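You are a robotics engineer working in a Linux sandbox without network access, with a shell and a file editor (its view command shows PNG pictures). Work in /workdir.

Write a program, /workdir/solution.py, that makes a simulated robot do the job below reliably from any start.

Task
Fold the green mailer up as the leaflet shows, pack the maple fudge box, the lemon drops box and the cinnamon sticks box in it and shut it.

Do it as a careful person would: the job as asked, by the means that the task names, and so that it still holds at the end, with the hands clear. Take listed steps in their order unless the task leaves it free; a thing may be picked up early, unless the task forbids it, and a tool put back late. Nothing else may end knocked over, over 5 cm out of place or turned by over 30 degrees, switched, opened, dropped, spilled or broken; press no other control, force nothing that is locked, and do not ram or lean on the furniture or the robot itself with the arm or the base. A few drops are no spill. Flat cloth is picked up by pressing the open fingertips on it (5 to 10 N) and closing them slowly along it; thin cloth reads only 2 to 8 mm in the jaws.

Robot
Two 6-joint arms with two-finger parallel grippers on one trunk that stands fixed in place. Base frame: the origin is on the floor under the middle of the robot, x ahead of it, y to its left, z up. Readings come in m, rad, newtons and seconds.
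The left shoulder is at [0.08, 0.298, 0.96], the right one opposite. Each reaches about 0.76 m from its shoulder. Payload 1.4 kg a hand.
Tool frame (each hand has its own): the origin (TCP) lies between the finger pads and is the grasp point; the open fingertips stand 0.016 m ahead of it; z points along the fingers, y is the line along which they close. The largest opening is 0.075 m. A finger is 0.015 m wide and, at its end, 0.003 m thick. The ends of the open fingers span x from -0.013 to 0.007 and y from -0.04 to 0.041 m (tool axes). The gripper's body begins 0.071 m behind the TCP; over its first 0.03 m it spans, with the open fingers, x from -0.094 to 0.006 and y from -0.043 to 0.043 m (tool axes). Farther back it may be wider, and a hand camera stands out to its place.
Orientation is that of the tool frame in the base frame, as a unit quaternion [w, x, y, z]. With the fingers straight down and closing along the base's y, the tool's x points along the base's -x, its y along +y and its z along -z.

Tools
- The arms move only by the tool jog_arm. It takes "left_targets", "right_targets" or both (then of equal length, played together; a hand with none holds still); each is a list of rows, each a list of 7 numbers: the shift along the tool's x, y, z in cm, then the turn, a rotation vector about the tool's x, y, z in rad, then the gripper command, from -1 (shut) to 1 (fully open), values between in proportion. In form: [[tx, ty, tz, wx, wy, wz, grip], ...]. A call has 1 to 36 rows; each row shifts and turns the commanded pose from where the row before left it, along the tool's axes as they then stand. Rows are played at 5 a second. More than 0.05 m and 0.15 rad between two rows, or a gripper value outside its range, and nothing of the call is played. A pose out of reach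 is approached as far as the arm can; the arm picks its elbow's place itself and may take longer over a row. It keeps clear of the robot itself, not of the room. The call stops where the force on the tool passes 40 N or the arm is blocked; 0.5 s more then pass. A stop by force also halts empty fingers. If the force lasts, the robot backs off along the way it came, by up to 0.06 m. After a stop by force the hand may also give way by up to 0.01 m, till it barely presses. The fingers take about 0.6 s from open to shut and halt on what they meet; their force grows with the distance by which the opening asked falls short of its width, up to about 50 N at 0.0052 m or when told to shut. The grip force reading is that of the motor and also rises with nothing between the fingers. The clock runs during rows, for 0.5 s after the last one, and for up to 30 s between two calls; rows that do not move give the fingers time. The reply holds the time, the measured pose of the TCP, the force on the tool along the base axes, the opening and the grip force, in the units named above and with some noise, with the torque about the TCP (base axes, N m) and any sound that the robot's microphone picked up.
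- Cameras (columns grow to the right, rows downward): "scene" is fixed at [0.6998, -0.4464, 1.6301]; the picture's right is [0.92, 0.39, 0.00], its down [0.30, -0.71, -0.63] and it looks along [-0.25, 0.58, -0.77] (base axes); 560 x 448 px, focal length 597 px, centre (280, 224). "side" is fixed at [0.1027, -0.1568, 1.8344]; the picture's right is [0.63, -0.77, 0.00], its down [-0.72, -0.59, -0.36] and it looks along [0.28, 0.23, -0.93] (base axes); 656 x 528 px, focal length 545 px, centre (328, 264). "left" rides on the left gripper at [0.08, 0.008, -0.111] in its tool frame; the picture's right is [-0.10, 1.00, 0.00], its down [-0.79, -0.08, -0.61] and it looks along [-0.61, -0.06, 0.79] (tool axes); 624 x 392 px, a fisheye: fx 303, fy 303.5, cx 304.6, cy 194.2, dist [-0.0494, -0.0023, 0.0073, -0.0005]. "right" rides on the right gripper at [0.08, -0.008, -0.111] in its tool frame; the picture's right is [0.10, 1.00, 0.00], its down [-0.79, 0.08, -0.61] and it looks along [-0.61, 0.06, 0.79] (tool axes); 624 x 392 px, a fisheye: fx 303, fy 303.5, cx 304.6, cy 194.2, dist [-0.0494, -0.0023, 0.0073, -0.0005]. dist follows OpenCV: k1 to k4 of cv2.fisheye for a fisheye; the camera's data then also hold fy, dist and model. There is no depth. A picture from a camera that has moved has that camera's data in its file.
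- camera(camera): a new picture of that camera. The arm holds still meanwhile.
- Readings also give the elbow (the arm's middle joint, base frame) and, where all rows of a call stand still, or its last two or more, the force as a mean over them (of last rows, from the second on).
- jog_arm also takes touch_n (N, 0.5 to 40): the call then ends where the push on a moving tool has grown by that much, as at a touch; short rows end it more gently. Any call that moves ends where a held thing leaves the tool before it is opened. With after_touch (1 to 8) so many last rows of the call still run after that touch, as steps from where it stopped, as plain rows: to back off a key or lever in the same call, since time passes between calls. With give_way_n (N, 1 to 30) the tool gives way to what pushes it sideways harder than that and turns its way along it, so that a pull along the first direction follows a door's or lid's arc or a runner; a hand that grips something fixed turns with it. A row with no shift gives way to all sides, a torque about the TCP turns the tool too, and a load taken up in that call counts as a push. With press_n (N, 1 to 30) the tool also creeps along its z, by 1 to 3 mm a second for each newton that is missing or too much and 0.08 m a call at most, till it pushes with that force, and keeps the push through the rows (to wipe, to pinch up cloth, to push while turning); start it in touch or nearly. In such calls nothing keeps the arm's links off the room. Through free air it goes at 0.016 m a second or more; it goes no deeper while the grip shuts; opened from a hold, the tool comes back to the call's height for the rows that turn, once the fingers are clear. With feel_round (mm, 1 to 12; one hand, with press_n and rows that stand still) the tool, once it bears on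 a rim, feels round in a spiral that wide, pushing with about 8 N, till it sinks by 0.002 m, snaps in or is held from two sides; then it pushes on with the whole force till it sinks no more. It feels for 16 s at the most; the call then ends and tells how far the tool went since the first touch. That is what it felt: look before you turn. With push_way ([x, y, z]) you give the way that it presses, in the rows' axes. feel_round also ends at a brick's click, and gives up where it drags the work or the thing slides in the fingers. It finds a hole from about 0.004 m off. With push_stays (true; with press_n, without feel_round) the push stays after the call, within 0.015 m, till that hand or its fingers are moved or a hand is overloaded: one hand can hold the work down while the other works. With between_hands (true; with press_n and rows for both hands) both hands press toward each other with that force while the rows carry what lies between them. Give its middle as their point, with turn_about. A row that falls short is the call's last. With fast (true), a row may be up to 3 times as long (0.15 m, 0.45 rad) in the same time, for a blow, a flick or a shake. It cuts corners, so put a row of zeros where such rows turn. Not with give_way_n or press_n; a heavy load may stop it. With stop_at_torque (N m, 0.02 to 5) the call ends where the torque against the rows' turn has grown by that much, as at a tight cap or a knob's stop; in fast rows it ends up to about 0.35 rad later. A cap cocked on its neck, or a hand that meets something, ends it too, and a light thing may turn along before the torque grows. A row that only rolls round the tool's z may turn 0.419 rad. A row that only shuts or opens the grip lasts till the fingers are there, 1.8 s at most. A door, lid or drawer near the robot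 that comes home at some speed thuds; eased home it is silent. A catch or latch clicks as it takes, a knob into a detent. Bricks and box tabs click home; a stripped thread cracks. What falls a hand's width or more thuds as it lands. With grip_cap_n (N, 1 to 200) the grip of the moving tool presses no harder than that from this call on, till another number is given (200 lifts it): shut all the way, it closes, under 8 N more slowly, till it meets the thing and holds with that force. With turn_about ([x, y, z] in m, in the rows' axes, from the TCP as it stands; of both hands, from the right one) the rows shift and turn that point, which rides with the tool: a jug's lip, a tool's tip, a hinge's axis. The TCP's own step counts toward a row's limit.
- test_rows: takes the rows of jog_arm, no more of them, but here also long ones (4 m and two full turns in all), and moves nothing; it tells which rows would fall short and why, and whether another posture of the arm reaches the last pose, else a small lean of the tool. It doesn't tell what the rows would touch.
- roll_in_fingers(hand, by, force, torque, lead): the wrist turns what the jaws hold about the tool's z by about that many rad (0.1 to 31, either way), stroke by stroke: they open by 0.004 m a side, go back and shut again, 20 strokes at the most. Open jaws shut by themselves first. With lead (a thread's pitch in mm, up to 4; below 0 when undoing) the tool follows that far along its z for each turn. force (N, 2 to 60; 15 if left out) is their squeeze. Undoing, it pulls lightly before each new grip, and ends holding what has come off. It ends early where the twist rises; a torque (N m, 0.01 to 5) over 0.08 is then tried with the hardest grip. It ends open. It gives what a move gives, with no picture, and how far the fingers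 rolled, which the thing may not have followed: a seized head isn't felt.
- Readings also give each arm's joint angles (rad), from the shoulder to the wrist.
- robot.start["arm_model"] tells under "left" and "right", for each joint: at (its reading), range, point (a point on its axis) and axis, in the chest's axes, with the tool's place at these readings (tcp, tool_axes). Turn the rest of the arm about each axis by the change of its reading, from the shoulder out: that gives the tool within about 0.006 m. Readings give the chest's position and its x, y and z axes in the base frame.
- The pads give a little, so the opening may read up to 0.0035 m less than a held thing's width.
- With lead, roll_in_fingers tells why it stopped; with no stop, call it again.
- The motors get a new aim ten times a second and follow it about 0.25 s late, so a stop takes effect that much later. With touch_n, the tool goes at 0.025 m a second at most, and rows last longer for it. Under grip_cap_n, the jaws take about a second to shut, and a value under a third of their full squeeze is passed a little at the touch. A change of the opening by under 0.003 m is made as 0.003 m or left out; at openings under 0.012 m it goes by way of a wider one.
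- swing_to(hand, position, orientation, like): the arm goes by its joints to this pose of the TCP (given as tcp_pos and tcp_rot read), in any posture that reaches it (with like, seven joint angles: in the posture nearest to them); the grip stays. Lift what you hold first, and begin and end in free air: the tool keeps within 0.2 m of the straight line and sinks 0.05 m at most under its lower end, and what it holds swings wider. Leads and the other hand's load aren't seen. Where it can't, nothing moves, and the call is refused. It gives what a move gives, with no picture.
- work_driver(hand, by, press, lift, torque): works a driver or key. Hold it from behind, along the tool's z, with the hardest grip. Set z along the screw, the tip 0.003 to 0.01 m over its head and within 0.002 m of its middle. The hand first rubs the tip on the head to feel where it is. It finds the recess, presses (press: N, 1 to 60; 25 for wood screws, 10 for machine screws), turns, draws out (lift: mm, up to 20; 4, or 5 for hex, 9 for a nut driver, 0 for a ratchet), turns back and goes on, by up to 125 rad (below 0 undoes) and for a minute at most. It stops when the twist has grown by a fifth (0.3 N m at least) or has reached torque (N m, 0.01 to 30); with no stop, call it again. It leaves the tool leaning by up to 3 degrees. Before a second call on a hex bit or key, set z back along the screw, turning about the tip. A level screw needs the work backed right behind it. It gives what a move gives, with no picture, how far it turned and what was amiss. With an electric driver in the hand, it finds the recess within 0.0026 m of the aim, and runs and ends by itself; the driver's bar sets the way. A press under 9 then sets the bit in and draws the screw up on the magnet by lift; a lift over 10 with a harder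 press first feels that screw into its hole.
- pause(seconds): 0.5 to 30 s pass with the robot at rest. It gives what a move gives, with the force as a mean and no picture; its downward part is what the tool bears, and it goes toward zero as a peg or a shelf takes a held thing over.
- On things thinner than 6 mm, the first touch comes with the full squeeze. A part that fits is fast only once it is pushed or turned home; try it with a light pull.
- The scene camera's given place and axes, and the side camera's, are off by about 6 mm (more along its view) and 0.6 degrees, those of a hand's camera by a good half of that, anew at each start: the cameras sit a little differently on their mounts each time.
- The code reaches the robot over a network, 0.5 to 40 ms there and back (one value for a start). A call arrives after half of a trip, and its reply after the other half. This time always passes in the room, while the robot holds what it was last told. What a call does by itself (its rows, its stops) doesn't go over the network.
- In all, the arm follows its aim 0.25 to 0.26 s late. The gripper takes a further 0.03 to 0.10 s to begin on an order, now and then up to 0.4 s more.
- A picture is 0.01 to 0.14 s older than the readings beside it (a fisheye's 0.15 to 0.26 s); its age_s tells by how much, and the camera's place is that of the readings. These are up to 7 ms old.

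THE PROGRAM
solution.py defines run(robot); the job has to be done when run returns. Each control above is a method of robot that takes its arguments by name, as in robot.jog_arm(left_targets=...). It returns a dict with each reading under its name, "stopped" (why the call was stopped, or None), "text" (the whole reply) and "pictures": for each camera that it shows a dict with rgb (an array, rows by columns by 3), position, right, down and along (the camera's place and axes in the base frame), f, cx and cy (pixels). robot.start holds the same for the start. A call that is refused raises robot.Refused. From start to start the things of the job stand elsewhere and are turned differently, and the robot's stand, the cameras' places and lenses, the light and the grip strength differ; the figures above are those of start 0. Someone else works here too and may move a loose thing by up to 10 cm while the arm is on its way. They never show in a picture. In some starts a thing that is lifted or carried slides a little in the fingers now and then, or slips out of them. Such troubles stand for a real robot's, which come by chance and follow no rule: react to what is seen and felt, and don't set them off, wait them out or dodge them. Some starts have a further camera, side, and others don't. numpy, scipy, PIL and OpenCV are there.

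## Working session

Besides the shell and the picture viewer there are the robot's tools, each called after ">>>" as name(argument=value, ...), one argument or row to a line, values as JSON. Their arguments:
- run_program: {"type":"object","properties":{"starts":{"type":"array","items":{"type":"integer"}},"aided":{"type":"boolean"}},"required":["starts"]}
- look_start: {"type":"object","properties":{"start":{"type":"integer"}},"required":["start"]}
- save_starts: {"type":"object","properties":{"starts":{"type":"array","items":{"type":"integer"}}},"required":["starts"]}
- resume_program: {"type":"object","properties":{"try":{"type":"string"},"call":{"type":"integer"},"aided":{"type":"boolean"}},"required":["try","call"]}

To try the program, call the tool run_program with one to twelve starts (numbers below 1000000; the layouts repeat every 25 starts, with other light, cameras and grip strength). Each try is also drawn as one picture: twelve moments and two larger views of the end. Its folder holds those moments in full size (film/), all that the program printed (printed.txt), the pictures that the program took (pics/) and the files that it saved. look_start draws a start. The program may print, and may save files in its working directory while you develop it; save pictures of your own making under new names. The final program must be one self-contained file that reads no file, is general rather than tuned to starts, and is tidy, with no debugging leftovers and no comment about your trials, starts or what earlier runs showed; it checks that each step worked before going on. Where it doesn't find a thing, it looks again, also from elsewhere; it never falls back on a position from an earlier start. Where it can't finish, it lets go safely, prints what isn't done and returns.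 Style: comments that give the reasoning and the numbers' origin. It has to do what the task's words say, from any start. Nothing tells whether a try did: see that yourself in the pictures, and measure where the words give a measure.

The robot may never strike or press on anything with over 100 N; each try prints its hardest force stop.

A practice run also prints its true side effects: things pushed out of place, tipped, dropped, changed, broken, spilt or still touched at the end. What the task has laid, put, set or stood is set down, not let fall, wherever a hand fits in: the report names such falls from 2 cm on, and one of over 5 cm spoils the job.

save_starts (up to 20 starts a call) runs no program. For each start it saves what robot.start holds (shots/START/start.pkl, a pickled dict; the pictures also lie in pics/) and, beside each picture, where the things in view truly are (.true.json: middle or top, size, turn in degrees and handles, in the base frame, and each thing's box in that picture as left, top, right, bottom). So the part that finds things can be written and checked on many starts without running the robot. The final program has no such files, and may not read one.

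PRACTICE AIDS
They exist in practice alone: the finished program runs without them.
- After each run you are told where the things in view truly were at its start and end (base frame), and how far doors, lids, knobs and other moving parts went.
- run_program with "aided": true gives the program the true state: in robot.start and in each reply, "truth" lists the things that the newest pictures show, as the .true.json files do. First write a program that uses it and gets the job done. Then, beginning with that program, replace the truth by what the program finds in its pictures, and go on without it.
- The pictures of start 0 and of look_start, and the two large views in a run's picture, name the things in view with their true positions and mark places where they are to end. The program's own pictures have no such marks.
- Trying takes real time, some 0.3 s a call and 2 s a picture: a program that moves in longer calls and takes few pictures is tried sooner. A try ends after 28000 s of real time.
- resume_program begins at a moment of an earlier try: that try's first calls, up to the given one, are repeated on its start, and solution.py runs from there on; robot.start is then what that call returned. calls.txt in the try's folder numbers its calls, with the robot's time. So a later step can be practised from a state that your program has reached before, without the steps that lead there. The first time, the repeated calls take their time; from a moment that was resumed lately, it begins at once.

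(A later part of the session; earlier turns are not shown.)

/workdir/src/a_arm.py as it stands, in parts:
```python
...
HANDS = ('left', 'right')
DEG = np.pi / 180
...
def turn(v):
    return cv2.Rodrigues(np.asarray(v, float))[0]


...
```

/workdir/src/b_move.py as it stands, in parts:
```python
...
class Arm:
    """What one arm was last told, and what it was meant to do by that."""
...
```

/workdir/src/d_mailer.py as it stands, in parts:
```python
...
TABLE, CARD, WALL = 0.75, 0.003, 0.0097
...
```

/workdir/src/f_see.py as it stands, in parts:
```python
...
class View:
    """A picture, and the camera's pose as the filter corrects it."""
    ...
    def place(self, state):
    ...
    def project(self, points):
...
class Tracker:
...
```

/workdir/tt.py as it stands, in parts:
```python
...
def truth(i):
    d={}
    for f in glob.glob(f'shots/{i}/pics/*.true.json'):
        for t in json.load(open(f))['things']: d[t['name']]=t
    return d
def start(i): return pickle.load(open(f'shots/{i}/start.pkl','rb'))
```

```bash
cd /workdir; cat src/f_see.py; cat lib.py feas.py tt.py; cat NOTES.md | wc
```

```text
# ------------------------------------------------------------------ seeing
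# One Kalman filter holds the mailer's state, each arm's joint errors (a lasting part,
# and a passing part that changes with the posture) and each camera's seat on its mount.
CAMERAS = ('left', 'right', 'scene', 'side')
MAILER = slice(0, 6 + len(CREASES))
LASTING = {hand: slice(MAILER.stop + 12 * k, MAILER.stop + 12 * k + 6) for k, hand in enumerate(HANDS)}
PASSING = {hand: slice(s.stop, s.stop + 6) for hand, s in LASTING.items()}
MOUNT = {name: slice(MAILER.stop + 24 + 6 * k, MAILER.stop + 30 + 6 * k) for k, name in enumerate(CAMERAS)}
PASSING_SIZE = np.array([4, 6, 8, 9, 6, 8]) / 1000
LENS = np.array([0.0805, 0.008, -0.111])
# The fingers' outline as their own camera sees it (mm; y from the pad's face).
FINGER_OUTLINE = np.array([[6, 11.0, -19], [6, 7.9, -10], [5.5, 2.5, 16], [5.5, 0, 16], [-5, 0, 16], [-22.3, 0, -4], [-28, 0, -12]]) / 1000


class View:
    """A picture, and the camera's pose as the filter corrects it."""

    def __init__(self, name, picture, arms):
        self.name, self.data = name, picture
        self.rgb = gaussian_filter(picture['rgb'].astype(np.float32), (0.7, 0.7, 0))
        r, g, b = np.moveaxis(self.rgb, -1, 0)
        self.light = (r + g + b) / 3
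        self.excess = g - (r + b) / 2
        self.green = (g - r) / (self.light + 15)    # card about 0.5, grey 0, wood below 0
        self.read = arms[name].seat if name in HANDS else camera_pose(picture)
        self.arms = {hand: (arm.q_read - arm.slack(), arm.width) for hand, arm in arms.items()}

    def place(self, state):
        self.joints = {hand: q + state[LASTING[hand]] + state[PASSING[hand]] for hand, (q, _) in self.arms.items()}
        p, R = self.read
        if self.name in HANDS:
            self.tool = forward(self.name, self.joints[self.name])
            p, R = self.tool[0] + self.tool[1] @ p, self.tool[1] @ R
        mount = state[MOUNT[self.name]]
        self.eye, self.axes = p + R @ mount[:3], R @ turn(mount[3:])

    def project(self, points):
        d = self.data
        x, y, z = np.moveaxis((points - self.eye) @ self.axes, -1, 0)
        if 'dist' not in d:
            z = np.maximum(z, 1e-3)
            return np.stack([d['cx'] + d['f'] * x / z, d['cy'] + d['f'] * y / z], -1)
        r = np.maximum(np.hypot(x, y), 1e-9)
        a = np.minimum(np.arctan2(r, z), 1.5)
        s = a * np.polyval([*d['dist'][::-1], 1], a * a) / r
        return np.stack([d['cx'] + d['f'] * x * s, d['cy'] + d['fy'] * y * s], -1)

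    def rays(self, pixels):
        d = self.data
        u = (pixels - [d['cx'], d['cy']]) / [d['f'], d.get('fy', d['f'])]
        r = np.maximum(np.linalg.norm(u, axis=-1, keepdims=True), 1e-9)
        a = np.arctan(r)
        if 'dist' in d:
            for _ in range(6):
                a = r / np.polyval([*d['dist'][::-1], 1], a * a)
        return np.concatenate([u / r * np.sin(a), np.cos(a)], -1) @ self.axes.T

    def sample(self, image, pixels):
        return map_coordinates(image, [pixels[..., 1], pixels[..., 0]], order=1, mode='nearest')

    def shows(self, points, pad=0.006):
        """Which points are in the picture and not behind the robot."""
        pixels = self.project(points)
        rows, columns = self.light.shape
        far = np.linalg.norm(points - self.eye, axis=-1)
        rays = (points - self.eye) / far[..., None]
        seen = np.all((pixels > 4) & (pixels < [columns - 5, rows - 5]), -1) & (rays @ self.axes[:, 2] > 0.5)
        for hand, q in self.joints.items():
            opening = self.arms[hand][1]
            if hand == self.name:
                p, R = self.tool[:2]
                mask = np.zeros((rows, columns), np.uint8)
                plate = np.array([[x, y, z] for x in (0.008, -0.094) for y in (-0.062, 0.062) for z in (-0.056, -0.097)])
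                for part in (*np.split(finger_points(p, R, opening), 2), p + plate @ R.T):
                    cv2.fillConvexPoly(mask, cv2.convexHull(self.project(part).astype(np.int32)), 1)
                mask[mask[:, columns // 2].argmax() if opening > 0.03 else rows * 5 // 6:] = 1
                seen &= self.sample(cv2.dilate(mask, np.ones((13, 13), np.uint8)), pixels) == 0
            else:
                centres, radii = arm_bulk(hand, q, opening)
                along = np.clip(rays @ (centres - self.eye).T, 0, far[..., None])
                seen &= np.all(np.linalg.norm(self.eye + along[..., None] * rays[..., None, :] - centres, axis=-1) > radii + pad, -1)
        for low, high in TRUNK:
            a, b = (np.array(low) - self.eye) / rays, (np.array(high) + pad - self.eye) / rays
            enter, leave = np.minimum(a, b).max(-1), np.maximum(a, b).min(-1)
            seen &= ~((enter < leave) & (enter < far) & (leave > 0))
        return seen

    def hits(self, mailer, pixels):
        """The nearest panel along each pixel's ray (-1 for none), and how far off it is."""
        rays = self.rays(pixels)
        which, far = np.full(rays.shape[:-1], -1), np.full(rays.shape[:-1], 9.0)
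        for k, (name, panel) in enumerate(PANELS.items()):
            R, t = mailer.frames[name]
            eye, way = (self.eye - t) @ R, rays @ R
            for z in (-CARD / 2, CARD / 2):
                s = (z - eye[2]) / (way[..., 2] + 1e-12)
                hit = (s > 0) & (s < far) & (panel.outside(eye + s[..., None] * way) < 1e-4)
                which[hit], far[hit] = k, s[hit]
        return which, far

    def camera_motion(self, points):
        """How points seem to move, for each entry of the filter that moves this camera."""
        moves = np.zeros((len(points), MOUNT['side'].stop, 3))
        moves[:, MOUNT[self.name]] = -np.concatenate([self.axes.T + 0 * points[:, None], np.cross(self.axes.T, (points - self.eye)[:, None])], 1)
        if self.name in HANDS:
            moves[:, LASTING[self.name]] = moves[:, PASSING[self.name]] = -np.cross(self.tool[3], points[:, None] - self.tool[2])
        return moves

    def slope(self, points, normals):
        """Pixels along each normal for a metre along each base axis."""
        return dot((self.project(points[:, None] + 1e-4 * np.eye(3)) - self.project(points)[:, None]) / 1e-4, normals[:, None])

    def normals(self, points, along, outward):
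        pixels = self.project(points)
        t = unit(self.project(points + 1e-4 * along) - pixels + 1e-12)
        n = np.c_[t[:, 1], -t[:, 0]]
        return pixels, n * np.sign(dot(self.project(points + 1e-4 * outward) - pixels, n) + 1e-15)[:, None]


def rim_samples():
    rows = []
    for k, panel in enumerate(PANELS.values()):
        for j, (a, e, n) in enumerate(zip(panel.corners, panel.edges, panel.normals)):
            count = int(np.linalg.norm(e) / 0.005)
            rows += [[k, 10 * k + j, *(a + e * (i + 0.5) / count), *unit(e), *n] for i in range(count) if count > 1]
    rows = np.array(rows)
    notch = (np.abs(rows[:, 2]) < 0.014) & (rows[:, 3] < -0.12)
    tabs = (np.abs(rows[:, 2]) > 0.24) & (np.abs(np.abs(rows[:, 3]) - 0.03) < 0.014)
    return rows[~notch & ~tabs]


RIM = rim_samples()


class Edges:
    """The mailer's edges that a view should show, each with its line of search."""

    def __init__(self, view, mailer):
        panel = RIM[:, 0].astype(int)
        R, t = (np.array([mailer.frames[name][k] for name in PANELS])[panel] for k in (0, 1))
        points, along, outward = (np.einsum('nij,nj->ni', R, RIM[:, k:k + 3]) for k in (2, 5, 8))
        points += t
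        pixels, normals = view.normals(points, along, outward)
        # of the card's two faces, the one that lies farther out in the picture makes the outline
        thick = R[:, :, 2] * CARD / 2
        points += thick * np.sign(dot(view.project(points + thick) - pixels, normals))[:, None]
        pixels = view.project(points)
        far = np.linalg.norm(points - view.eye, axis=1)
        (inside, near), (outside, beyond) = (view.hits(mailer, pixels + d * normals) for d in (-1.5, 2.5))
        free = (outside < 0) & (view.hits(mailer, pixels + 6 * normals)[0] < 0)
        keep = view.shows(points) & (inside >= 0) & (near > far - 0.012) & free
        self.points, self.pixels, self.normals, self.far = points[keep], pixels[keep], normals[keep], far[keep]
        self.panel, self.edge, self.free = panel[keep], RIM[keep, 1].astype(int), free[keep]
        moves = view.camera_motion(self.points)
        moves[:, :3], moves[:, 3:6] = np.eye(3), np.cross(np.eye(3), (self.points - mailer.frames['floor'][1])[:, None])
        names = np.array(list(PANELS))[self.panel]
        for name in CREASES:
            R, t = mailer.frames[name]
            moved = np.isin(names, SUBTREE[name])
            moves[moved, INDEX[name]] = np.cross(mailer.hinge(name), self.points[moved] - t - R @ PANELS[name].crease)
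        self.slopes = np.einsum('nij,nj->ni', moves, view.slope(self.points, self.normals))


def find_steps(view, image, pixels, normals, reach):
    """Along each normal, the likeliest step from card to something else: its offset, and whether there is one."""
    s = np.arange(-reach.max(initial=0) // 1 - 3, reach.max(initial=0) + 3.6, 0.5)
    line = pixels[:, None] + normals[:, None] * s[:, None]
    green, excess = view.sample(image, line), view.sample(view.excess, line)
    rows, columns = view.light.shape
    inside = np.all((line > 1) & (line < [columns - 2, rows - 2]), -1)
    mid, before, after = s[4:-4], green[:, :-8], green[:, 8:]
    drop = np.clip(before, -0.3, 0.35) - np.clip(after, -0.3, 0.35)
    fall = excess[:, 3:-5] - excess[:, 5:-3]
    peak = (fall >= np.roll(fall, 1, 1)) & (fall >= np.roll(fall, -1, 1)) & inside[:, :-8] & inside[:, 8:]
    score = drop * peak * (before > 0.12) * (after < 0.55 * before) * (np.abs(mid) <= reach[:, None]) * (drop > 0.15)
    k = np.clip((score * np.exp(-(mid / reach[:, None]) ** 2)).argmax(1), 1, len(mid) - 2)
    n = np.arange(len(k))
    a, b, c = fall[n, k - 1], fall[n, k], fall[n, k + 1]
    return mid[k] + np.clip(0.25 * (c - a) / np.maximum(2 * b - a - c, 1e-6), -0.5, 0.5), score[n, k] > 0


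class Tracker:
    def __init__(self, arms):
        self.arms = arms
        size = np.zeros(MOUNT['side'].stop)
        size[MAILER] = [0.02, 0.02, 0.0003, 0.001, 0.001, 0.1] + [0.002] * len(CREASES)
        for name in CAMERAS:    # the task's figures for the mounts; for the joints, its 2 to 6 degrees
            size[MOUNT[name]] = np.array([0.006, 0.006, 0.009, 0.0105, 0.0105, 0.0105]) * (0.6 if name in HANDS else 1)
        for hand in HANDS:
            size[LASTING[hand]], size[PASSING[hand]] = [0.02, 0.03, 0.04, 0.04, 0.04, 0.04], PASSING_SIZE
        self.state, self.spread = np.zeros(len(size)), np.diag(size ** 2)
        self.posture = {hand: arms[hand].q_read for hand in HANDS}

    @property
    def mailer(self):
        return Mailer(self.state[MAILER])

    def sigma(self, name):
        return np.sqrt(self.spread[INDEX[name], INDEX[name]]) / DEG

    def reset(self, index, value, size):
        self.state[index] = value
        self.spread[index] = self.spread[:, index] = 0
        self.spread[index, index] = size ** 2

    def expect(self, angles, size):
        for name, angle in angles.items():
            self.reset(INDEX[name], angle * DEG, size * DEG)

    def loosen(self, shift, angle):
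        """The mailer may have slid by so many metres and turned by so many degrees."""
        for k, size in ((0, shift), (1, shift), (5, angle * DEG)):
            self.spread[k, k] += size ** 2

    def follow_arms(self):
        for hand, arm in self.arms.items():
            moved = np.abs(arm.q_read - self.posture[hand])
            keep = np.exp(-np.minimum(moved, 0.02) * 10 - moved.sum() / 2)
            s = PASSING[hand]
            self.state[s] *= keep
            self.spread[s] *= keep[:, None]
            self.spread[:, s] *= keep
            self.spread[s, s] += np.diag((1 - keep ** 2) * PASSING_SIZE ** 2)
            self.posture[hand], arm.error = arm.q_read, self.state[LASTING[hand]] + self.state[s]

    def solve(self, state, slopes, offsets, sigmas, groups, scale):
        """One robust Gauss-Newton step. Samples along one edge share their errors, so they count as three."""
        share = np.minimum(1, 3 / np.bincount(groups)[groups]) / sigmas ** 2
        wanted = offsets + slopes @ (state - self.state)
        prior, left = np.linalg.inv(self.spread), offsets
        for k in range(6):
            weight = share / (1 + (left / np.maximum(scale / 1.5 ** k, sigmas)) ** 2) ** 2
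            spread = np.linalg.inv(prior + slopes.T * weight @ slopes)
            change = spread @ (slopes.T @ (weight * wanted))
            left = wanted - slopes @ change
        return self.state + change, spread, left

    def fit(self, views, state=None, rounds=7):
        """Fits the model's edges to the pictures. Gives state, spread and, by panel, the edge samples expected and found."""
        state, spread = self.state if state is None else state, self.spread
        for k in range(rounds):
            parts = []
            for n, view in enumerate(views):
                view.place(state)
                e = Edges(view, Mailer(state[MAILER]))
                pixel = view.data['f'] / e.far / 1000    # pixels to a millimetre
                doubt = np.sqrt(np.maximum(dot(e.slopes @ (spread + self.spread / 4 ** k), e.slopes), 0))
                reach = np.clip(2.5 * doubt + 2 + pixel, 3, 40)
                offsets, found = find_steps(view, view.green, e.pixels, e.normals, reach)
                parts.append((e.slopes, offsets, np.hypot(0.4, 0.45 * pixel), e.edge + 200 * n, reach, found, e.panel))
            slopes, offsets, sigmas, groups, reach, found, panel = map(np.concatenate, zip(*parts))
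            good = found.copy()
            if found.any():
                state, spread, left = self.solve(state, slopes[found], offsets[found], sigmas[found], groups[found], reach[found])
                good[found] = np.abs(left) < 3 * sigmas[found]
                self.left = np.median(np.abs(left))
        return state, spread, np.bincount(panel, minlength=len(PANELS)), np.bincount(panel[good], minlength=len(PANELS))

    def accept(self, state, spread):
        self.state, self.spread = state, (spread + spread.T) / 2
        self.follow_arms()

    def fit_fingers(self, view):
        """Finds a hand camera's seat from its own open fingertips, seen against the card."""
        state, opening = self.state, view.arms[view.name][1]
        # the dark fingers mirror some green, so here the plain excess of green tells card from finger
        card = 0.35 * view.excess / max(10, np.percentile(view.excess[120:240, 180:440], 75))
        t = np.linspace(0.1, 0.9, 6)[:, None]
        local = np.vstack([a + (b - a) * t for a, b in zip(FINGER_OUTLINE, FINGER_OUTLINE[1:])])
        along = np.repeat(np.diff(FINGER_OUTLINE, axis=0), len(t), 0)
        local, along, inward = (np.vstack([v * [1, s, 1] for s in (1, -1)]) for v in
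                                (local + opening / 2 * Y, along, [0, 0.005, -0.02] - local))
        groups, shift = np.arange(len(local)) // len(t), np.zeros((len(local), 2))
        for k, reach in enumerate((4, 4, 3, 3)):
            view.place(state)
            p, R = view.tool[:2]
            points = p + local @ R.T
            pixels, normals = view.normals(points, along @ R.T, inward @ R.T)
            if k == 0:
                tries = np.stack(np.meshgrid(np.arange(-32, 33), np.arange(-26, 27)), -1).reshape(-1, 1, 2)
                fit = np.clip(view.sample(card, pixels + tries - 2 * normals) - view.sample(card, pixels + tries + 2 * normals), -0.3, 0.3)
                shift = np.vstack([np.broadcast_to(tries[half.sum(1).argmax()], (half.shape[1], 2)) for half in np.split(fit, 2, 1)])
            offsets, found = find_steps(view, card, pixels + shift, normals, np.full(len(local), float(reach)))
            offsets, shift = offsets + dot(shift, normals), 0 * shift
            if min(half.mean() for half in np.split(found, 2)) < 0.5:
                return False
            slopes = np.einsum('nij,nj->ni', view.camera_motion(points), view.slope(points, normals))
            slopes[:, :MOUNT['left'].start] = 0
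            state, spread, left = self.solve(state, slopes[found], offsets[found], np.full(found.sum(), 0.9), groups[found], np.full(found.sum(), 60.0 if k == 0 else 4.0))
        self.finger_left = np.array([np.mean(left[groups[found] == g]) if np.any(groups[found] == g) else np.nan for g in range(12)])
        if np.median(np.abs(left)) > 1:
            return False
        self.accept(state, spread)
        return True
import glob as _g
for _f in sorted(_g.glob('/workdir/src/[a-w]_*.py'))+['/workdir/src/dbg.py']: exec(compile(open(_f).read(),_f,'exec'))
from tt import truth,start
from sheet import load,sheet
def overlay(view,M,k=2):
    im=cv2.resize(view.data['rgb'],None,fx=k,fy=k,interpolation=cv2.INTER_CUBIC); e=Edges(view,M)
    for u,f in zip(e.pixels,e.free): cv2.circle(im,(int((u[0]+.5)*k),int((u[1]+.5)*k)),1,(255,0,255) if f else (255,255,0),-1)
    return im
_JI=Job.__init__
def _ji(self,steps,options,tips,*a,**k):
    self.all=(options,np.broadcast_to(tips,(len(options),3))); _JI(self,steps,options,tips,*a,**k)
Job.__init__=_ji
def why(job,n=3):
    O,T=job.all; S=np.array([hand_room(*s.pose(O,T),s.opening,s.mailer,s.touch) for s in job.steps]); print('best per step',(S.max(1)*1000).round(0))
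    for k in np.argsort(-S.min(0))[:n]:
        print(' z',O[k][:,2].round(2),'x',O[k][:,0].round(2),(S[:,k]*1000).round(0))
        s=job.steps[S[:,k].argmin()]; p,R=s.pose(O[k],T[k]); c=p+HAND_BALLS[:,:3]@R.T; f=finger_points(p,R,s.opening)
        out={}
        for nme in PANELS:
            a=(s.mailer.gap(c,[nme])-HAND_BALLS[:,3]); b=min(s.mailer.gap(f,[nme]).min(),finger_gap((s.mailer.rims([nme])-p)@R,s.opening).min())
            if a.min()<0.008: out[nme+' ball%d'%a.argmin()]=round(a.min()*1000)
            if b<0.004: out[nme]=round(b*1000)
        print('   ',out,'table',round((f[:,2].min()-TABLE)*1000),round(((c[:,2]-HAND_BALLS[:,3]).min()-TABLE)*1000))
def reach(job,r,hand,P,n=2,rest=None):
    "per step: joint room (rad) and clearance (mm) of the best options"
    Q=np.array([inverse(hand,*to_room(P,p,R)) for p,R in job.poses]); J=joint_room(Q)
    C=np.array([r.clearance(hand,q,s.opening,rest,s.mailer,P) for q,s in zip(Q,job.steps)])
    for k in np.argsort(-C.min(0))[:n]:
        i=C[:,k].argmin(); print(hand,'z',job.options[k][:,2].round(2),'x',job.options[k][:,0].round(2),(C[:,k]*1000).round(0),'q',Q[i,k].round(2))
from lib import *
import sys,time
def room_of(t):
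    l=t['lemon drops box']; o=np.array([*l['centre'][:2],TABLE]); R=turn(l['yaw']*DEG*Z); r=Room()
    r.blocks['board']=(o,R,np.array([-.078,-.133,0]),np.array([.078,.133,.016]))
    for n in BOXES: r.blocks[n]=true_box(t,n).block()
    c=t["green mailer"]; r.cleared=np.array([*c["centre"][:2],c["yaw"]*DEG])
    r.blocks['leaflet']=(o+R@[0,.28,0],R@turn(-28*DEG*X),np.array([-.66,0,0]),np.array([.02,.1,.34]))
    r.edge=(o+R@[0,-.19,0],R@Y); return r
FLAT=Mailer(np.zeros(6+len(CREASES)))
def grid(i,m=FLAT):
    t=truth(i); r=room_of(t); c=t['green mailer']; p0=np.array([*c['centre'][:2],c['yaw']*DEG])
    P=np.array([p0+[x,y,a*DEG] for x in np.arange(-.18,.19,.03) for y in np.arange(-.18,.19,.03) for a in range(-75,76,15)])
    return r,p0,P[(r.fits(m,P)>0)|(np.abs(P-p0).sum(1)<1e-6)]
def cost(P,p0): return np.hypot(*(P-p0)[:,:2].T)+0.15*np.abs((P-p0)[:,2])
def sc(r,jobs,P,hands=HANDS): return np.max([j.rank(r,h,P).max(1,initial=-1) for j in jobs for h in hands],0)
TRAYM=FLAT.bent({'front':89,'back':89,'lid':-38,**{f'{p} {s}':a for p,a in(('front ear',89.5),('back ear',89.5),('outer',90),('top',79),('inner',101)) for s in 'LR'}})
import json,pickle,numpy as np,glob
def truth(i):
    d={}
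    for f in glob.glob(f'shots/{i}/pics/*.true.json'):
        for t in json.load(open(f))['things']: d[t['name']]=t
    return d
def start(i): return pickle.load(open(f'shots/{i}/start.pkl','rb'))
     52    1716    9570
```

```bash
cd /workdir; for r in 031 040 041 043 044; do echo "## $r"; grep -E "away|carried|over|CKPT|pick|solo|nudged|peak" runs/${r}_*/printed.txt | cut -c1-170 | head -24; done
```

```text
## 031
CKPT cal call 24
pick 12.0 [6, 6] ('left', array([0, 0.04, -1]), array([-1, 0, 0]), array([-45, -57]))
34 hover: off [-1.7 -0.9 9.1] rot [0 0 1] w 75.1 F [-5 0 1] trim [ 1  5 -7  5  1  5]  moved [1 0 0] 
CKPT ratchet call 66
## 040
68 over: off [5 5 6] w 14.0 F [2 -2 13] front=123 back=2 TILT2 moved [3 7 1] 
71 carried: off [0 8 4] w 2.4 F [2 4 -2] front=88 moved [-54 15 -46] 
pick 12.0 [3] ('left', array([0.04, 0, -1]), array([0, -1, 0]), array([-170, 0]))
88 away: off [-1 5 1] w 75.1 F [-2 0 -3] topL=0 innerL=22 
pick 12.0 [3] ('left', array([-0.04, 0, -1]), array([0, -1, 0]), array([170, 0]))
102 away: off [6 5 2] w 74.8 F [1 4 -3] topR=-1 innerR=21 
pick 8.8 [6, 6] ('left', array([0.14, -0.04, -0.99]), array([-0.99, -0.01, -0.14]), array([108, 55]))
123 away: off [7 15 3] w 74.8 F [2 4 -3] back=19 beR=1 TILT18 moved [3 -7 2] 
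CKPT pinched call 123
pick -0.6 [10, 11, 10, 12] ('right', array([-1, 0, 0]), array([0, -1, 0]), array([121, 178])) ('left', array([0.48, 0.13, -0.87]), array([0.84, 0.22, 0.5]), array([-200, 
164 peak7: off [0 -6 5] w 2.2 F [8 -6 15] Ft [-3 1 -9] back~116 lid=-10 beR=-2 TILT2 moved [3 -12 -3] 
167 away: off [-1 2 -3] w 69.7 F [-2 5 -4] back~63 lid=1 outerL=-0 innerL=5 wingR=-5 moved [3 -12 -3] 
CKPT swung call 168
pick 3.0 [6, 6] ('left', array([0.17, -0.98, 0]), array([0.98, 0.17, 0]), array([-104, 126])) ('right', array([-0.62, 0.17, -0.77]), array([0.74, -0.2, -0.64]), array([19
215 peak7: off [-1 -2 -5] w 2.2 F [-4 0 6] Ft [3 -11 4] back~160 lid=-69 beL=-73 beR=-73 outerR=-1 
218 away: off [0 -3 0] w 69.9 F [4 -6 -3] Ft [5 -17 -3] back~91 lid=-32 beL=-43 wingL=2 beR=-43 outerR=-2 moved [-1 7 -2] 
pick 10.9 [27] ('left', array([0.12, 0.2, -0.97]), array([-0.97, -0.18, -0.16]), array([-68, -91]))
246 peak3: off [1 0 0] F [0 3 -1] Ft [-2 -13 5] front=98 moved [8 40 -13] 
249 away: off [0 2 3] F [1 0 -4] Ft [-7 -17 5] front=70 moved [10 44 -15] 
CKPT walls call 251
## 041
pick 3.5 [6, 6] ('left', array([0.17, -0.98, 0]), array([0.98, 0.17, 0]), array([-104, 126])) ('right', array([-0.62, 0.17, -0.77]), array([0.74, -0.2, -0.64]), array([19
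218 peak7: off [-3 -5 -6] w 2.4 F [-1 6 4] Ft [1 -14 6] back~160 lid=-67 beL=-70 wingL=0 beR=-70 outerR=-2 
221 away: off [-1 2 2] w 69.9 F [4 -6 -1] Ft [4 -12 -2] back~91 lid=-31 beL=-39 outerL=1 beR=-39 moved [1 -2 0] 
pick 10.5 [27] ('left', array([0.12, -0.01, -0.99]), array([-0.99, 0.02, -0.12]), array([-68, -91]))
248 peak3: off [1 -1 -3] F [5 -4 18] Ft [-6 -9 -17] front=158 feL=-61 feR=-61 
251 away: off [-3 2 0] F [1 -1 -4] Ft [-4 -9 2] front=94 feL=-37 feR=-37 
CKPT walls call 252
## 043
solo 6.7 [5] left [0 0 1] [1 0 0]
291 peak7: off [0 4 3] w 49.7 F [-2 1 7] Ft [0 -13 8] beL=144 moved [0 2 -1] 
294 away: off [0 1 -1] w 50.2 F [0 1 -3] Ft [9 -19 3] beL=86 
solo 4.6 [4] left [-0.16 0 0.99] [0.99 0 0.16]
325 peak3: off [1 0 0] F [-1 3 -1] Ft [5 -14 5] front=81 feL=148 
328 away: off [-4 3 -1] F [2 0 -3] Ft [1 -11 5] feL=87 
CKPT earsL call 329
solo 6.5 [6, 6, 6, 6, 5, 5] left [0 0.5 -0.87] [0 -0.87 -0.5]
CKPT shutL call 365
## 044
solo 10.7 [27] left [0 -0.16 0.99] [1 0 0]
339 nudged: off [-2 6 1] F [-3 8 -1] Ft [8 -17 -1] front~81 back~92 lid=-22 feL~87 beL=86 wingL=7 innerL~13 feR=-37 beR=-39 wingR=-5 topR=-4 innerR=5 
340 away: off [0 -1 4] F [2 -2 -2] Ft [14 -30 -6] lid=-31 wingL=1 
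solo 10.4 [27] left [-0.16 0 0.99] [0.99 0 0.16]
346 nudged: off [1 -5 0] F [0 -6 0] Ft [-1 -9 6] front=92 
347 away: off [-2 7 1] F [-2 -1 -3] Ft [-2 -10 4]  
CKPT nudged call 347
solo 4.0 [2, 2, 3, 3, 3, 3] left [0 0.5 -0.87] [0 -0.87 -0.5]
CKPT shutL call 387
```

```bash
cd /workdir; cat sheet.py; ls runs/050_start8/pics runs/056_start8/pics runs/057_start8/pics runs/043_start8/pics| tr '\n' ' '; python -c "
import cv2,glob,numpy as np
fs=sorted(glob.glob('runs/050_start8/pics/*right.png'))[:2]+sorted(glob.glob('runs/057_start8/pics/*left.png'))[-2:]+sorted(glob.glob('runs/043_start8/pics/*left.png'))[:2]
print(fs)
im=[cv2.imread(f) for f in fs]
cv2.imwrite('v/s.png',np.vstack([np.hstack(im[i:i+2]) for i in (0,2,4)]))"
```

```text
import pickle,sys,numpy as np,cv2,glob
def load(n): return pickle.load(open(glob.glob(f'runs/{int(n):03d}_*/log.pkl')[0],'rb'))
def sheet(ims,cols,out,w=624,h=392):
    ims=[cv2.resize(i,(w,h),interpolation=cv2.INTER_AREA) if i.shape[:2]!=(h,w) else i for i in ims]
    ims+=[np.zeros_like(ims[0])]*(-len(ims)%cols)
    cv2.imwrite(out,np.vstack([np.hstack(ims[r:r+cols]) for r in range(0,len(ims),cols)])[...,::-1])
if __name__=='__main__':
    L=[l for l in load(sys.argv[1]) if l['pic'] is not None]; print([(k,l['kw']['camera']) for k,l in enumerate(L)])
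    idx=list(map(int,sys.argv[2:])) or range(len(L))
    sheet([cv2.putText(L[i]['pic']['rgb'].copy(),f"{i}:{L[i]['n']}",(4,20),0,0.6,(255,255,0),2) for i in idx],3 if len(idx)>4 else 2,'v/s.png')
runs/043_start8/pics: 294_scene.json 294_scene.png 297_left.json 297_left.png 339_scene.json 339_scene.png 342_left.json 342_left.png 374_scene.json 374_scene.png 377_left.json 377_left.png 410_scene.json 410_scene.png 411_left.json 411_left.png  runs/050_start8/pics: 449_left.json 449_left.png 460_right.json 460_right.png 506_right.json 506_right.png 537_right.json 537_right.png 601_scene.json 601_scene.png  runs/056_start8/pics: 832_scene.json 832_scene.png 835_left.json 835_left.png 844_right.json 844_right.png 892_scene.json 892_scene.png 895_left.json 895_left.png 916_scene.json 916_scene.png 919_scene.json 919_scene.png 927_scene.json 927_scene.png  runs/057_start8/pics: 1003_scene.json 1003_scene.png 1007_scene.json 1007_scene.png 1012_scene.json 1012_scene.png 893_scene.json 893_scene.png 896_left.json 896_left.png 905_right.json 905_right.png 938_right.json 938_right.png 950_left.json 950_left.png 980_left.json 980_left.png ['runs/050_start8/pics/460_right.png', 'runs/050_start8/pics/506_right.png', 'runs/057_start8/pics/950_left.png', 'runs/057_start8/pics/980_left.png', 'runs/043_start8/pics/297_left.png', 'runs/043_start8/pics/342_left.png']
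```

View /workdir/v/s.png

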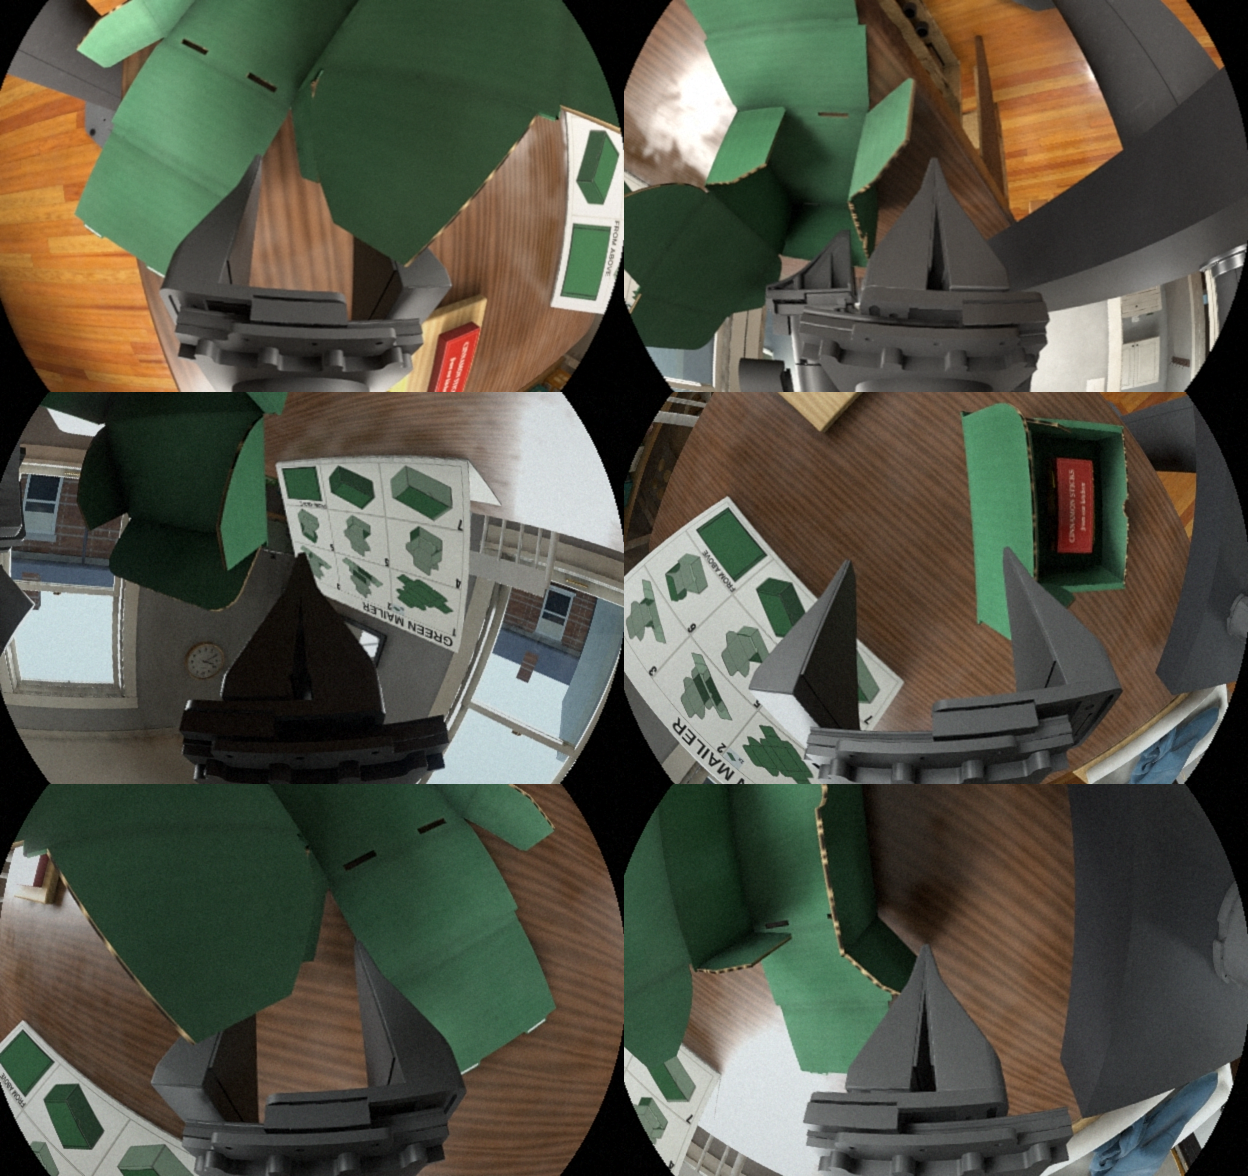

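```bash
cd /workdir; df -h . | tail -1; du -sh runs; cat > t5.py <<'E'
from lib import *
ims=[]
for i in range(25):
    t=truth(i); l=t['lemon drops box']; o=np.array([*l['centre'][:2],TABLE]); R=turn(l['yaw']*DEG*Z)
    s=start(i)
    if i<2: print([n for n in t if not n.startswith('green mailer ')])
    m=t['green mailer']
    print(i,'side' in s['pictures'],'lemon',np.round(o[:2],2),round(l['yaw']),'mailer',np.round(m['centre'][:2],2),round(m['yaw']),*[(n[:8],(R.T@(np.array(v['centre'])-o))[:2].round(2),v.get('size')) for n,v in t.items() if not n.startswith('green') and not n.endswith('box') and 'centre' in v])
    arms={h:Arm(h,s) for h in HANDS}; tr=Tracker(arms); v=View('scene',s['pictures']['scene'],arms); v.place(tr.state)
    u,w=np.meshgrid(np.arange(-1.1,0.3,0.0045),np.arange(0.55,-0.35,-0.0045)); P=o+np.stack([u,w,0*u],-1)@R.T; px=v.project(P).astype(np.float32)
    im=cv2.remap(s['pictures']['scene']['rgb'],px[...,0],px[...,1],cv2.INTER_LINEAR)
    if 'side' in s['pictures']:
        v=View('side',s['pictures']['side'],arms); v.place(tr.state); px=v.project(P).astype(np.float32); im2=cv2.remap(s['pictures']['side']['rgb'],px[...,0],px[...,1],cv2.INTER_LINEAR); k=im.sum(2)==0; im[k]=im2[k]
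    ims.append(cv2.putText(im,str(i),(4,20),0,0.6,(255,255,0),2))
cv2.imwrite('v/s.png',np.vstack([np.hstack(ims[r:r+5]) for r in range(0,25,5)])[...,::-1])
E
python t5.py
```

```text
/dev/vda        252G  2.4G   79G   3% /
751M	runs
['green mailer', 'maple fudge box', 'lemon drops box', 'cinnamon sticks box']
0 True lemon [0.61 0] -45 mailer [0.32 0.27] -36
['green mailer', 'maple fudge box', 'lemon drops box', 'cinnamon sticks box']
1 True lemon [0.61 -0.07] -45 mailer [0.33 0.19] -35
2 True lemon [0.5 -0.04] -45 mailer [0.24 0.21] -25
3 True lemon [0.57 -0.04] -45 mailer [0.32 0.24] -44
4 True lemon [0.43 -0.53] -90 mailer [0.42 -0.14] -80
5 True lemon [0.57 -0.11] -45 mailer [0.31 0.15] -65
6 True lemon [0.64 -0.04] -45 mailer [0.35 0.23] -42
7 True lemon [0.64 0.04] -45 mailer [0.38 0.27] -49
8 True lemon [0.64 -0.04] -45 mailer [0.4 0.19] -44
9 True lemon [0.33 -0.38] -90 mailer [0.32 0.04] -82 ('presents', array([0, 0]), [0.15, 0.26, 0.016])
10 True lemon [0.61 -0.07] -45 mailer [0.3 0.21] -48
11 True lemon [0.43 -0.53] -90 mailer [0.43 -0.18] -81 ('presents', array([0, 0]), [0.15, 0.26, 0.016])
12 True lemon [0.64 -0.04] -45 mailer [0.34 0.25] -46
13 True lemon [0.54 -0.07] -45 mailer [0.28 0.19] -17
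14 True lemon [0.61 -0.07] -45 mailer [0.32 0.23] -78
15 True lemon [0.57 -0.04] -45 mailer [0.32 0.21] -7
16 True lemon [0.61 0] -45 mailer [0.32 0.3] -65
17 True lemon [0.64 -0.04] -45 mailer [0.34 0.25] -68
18 True lemon [0.57 -0.11] -45 mailer [0.29 0.15] -52
19 True lemon [0.54 -0.07] -45 mailer [0.28 0.17] -41
20 True lemon [0.57 -0.11] -45 mailer [0.32 0.16] -16
21 True lemon [0.61 0] -45 mailer [0.31 0.28] -40
22 True lemon [0.61 -0.07] -45 mailer [0.34 0.2] -20
23 True lemon [0.61 -0.07] -45 mailer [0.39 0.16] -69
24 True lemon [0.61 -0.07] -45 mailer [0.36 0.2] -64
```

View /workdir/v/s.png

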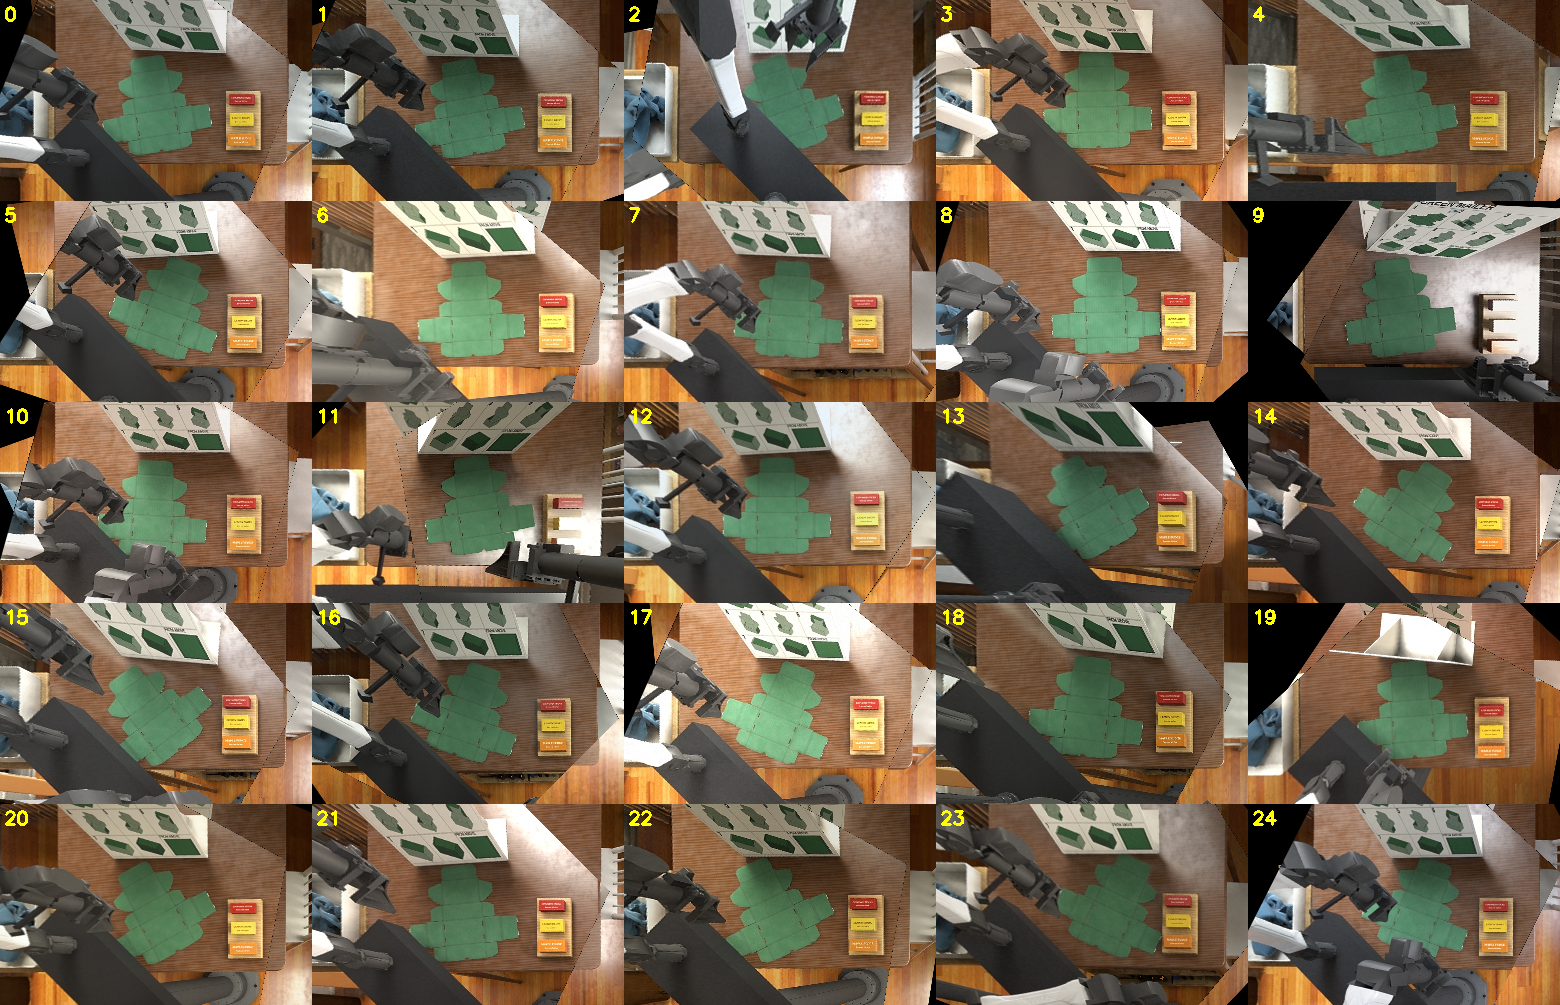

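```bash
cd /workdir; python -c "
import cv2,glob,numpy as np
a=cv2.imread('runs/043_start8/pics/342_left.png')[120:290,20:330]; b=cv2.imread('runs/043_start8/pics/297_left.png')[150:320,310:620]
c=cv2.imread('runs/057_start8/pics/980_left.png')[0:170,280:590]; d=cv2.imread('runs/050_start8/pics/506_right.png')[60:230,20:330]
im=[cv2.resize(x,None,fx=2.4,fy=2.4,interpolation=cv2.INTER_CUBIC) for x in (a,b,c,d)]
cv2.imwrite('v/s.png',np.vstack([np.hstack(im[i:i+2]) for i in (0,2)]))"
```

```text
(no output)
```

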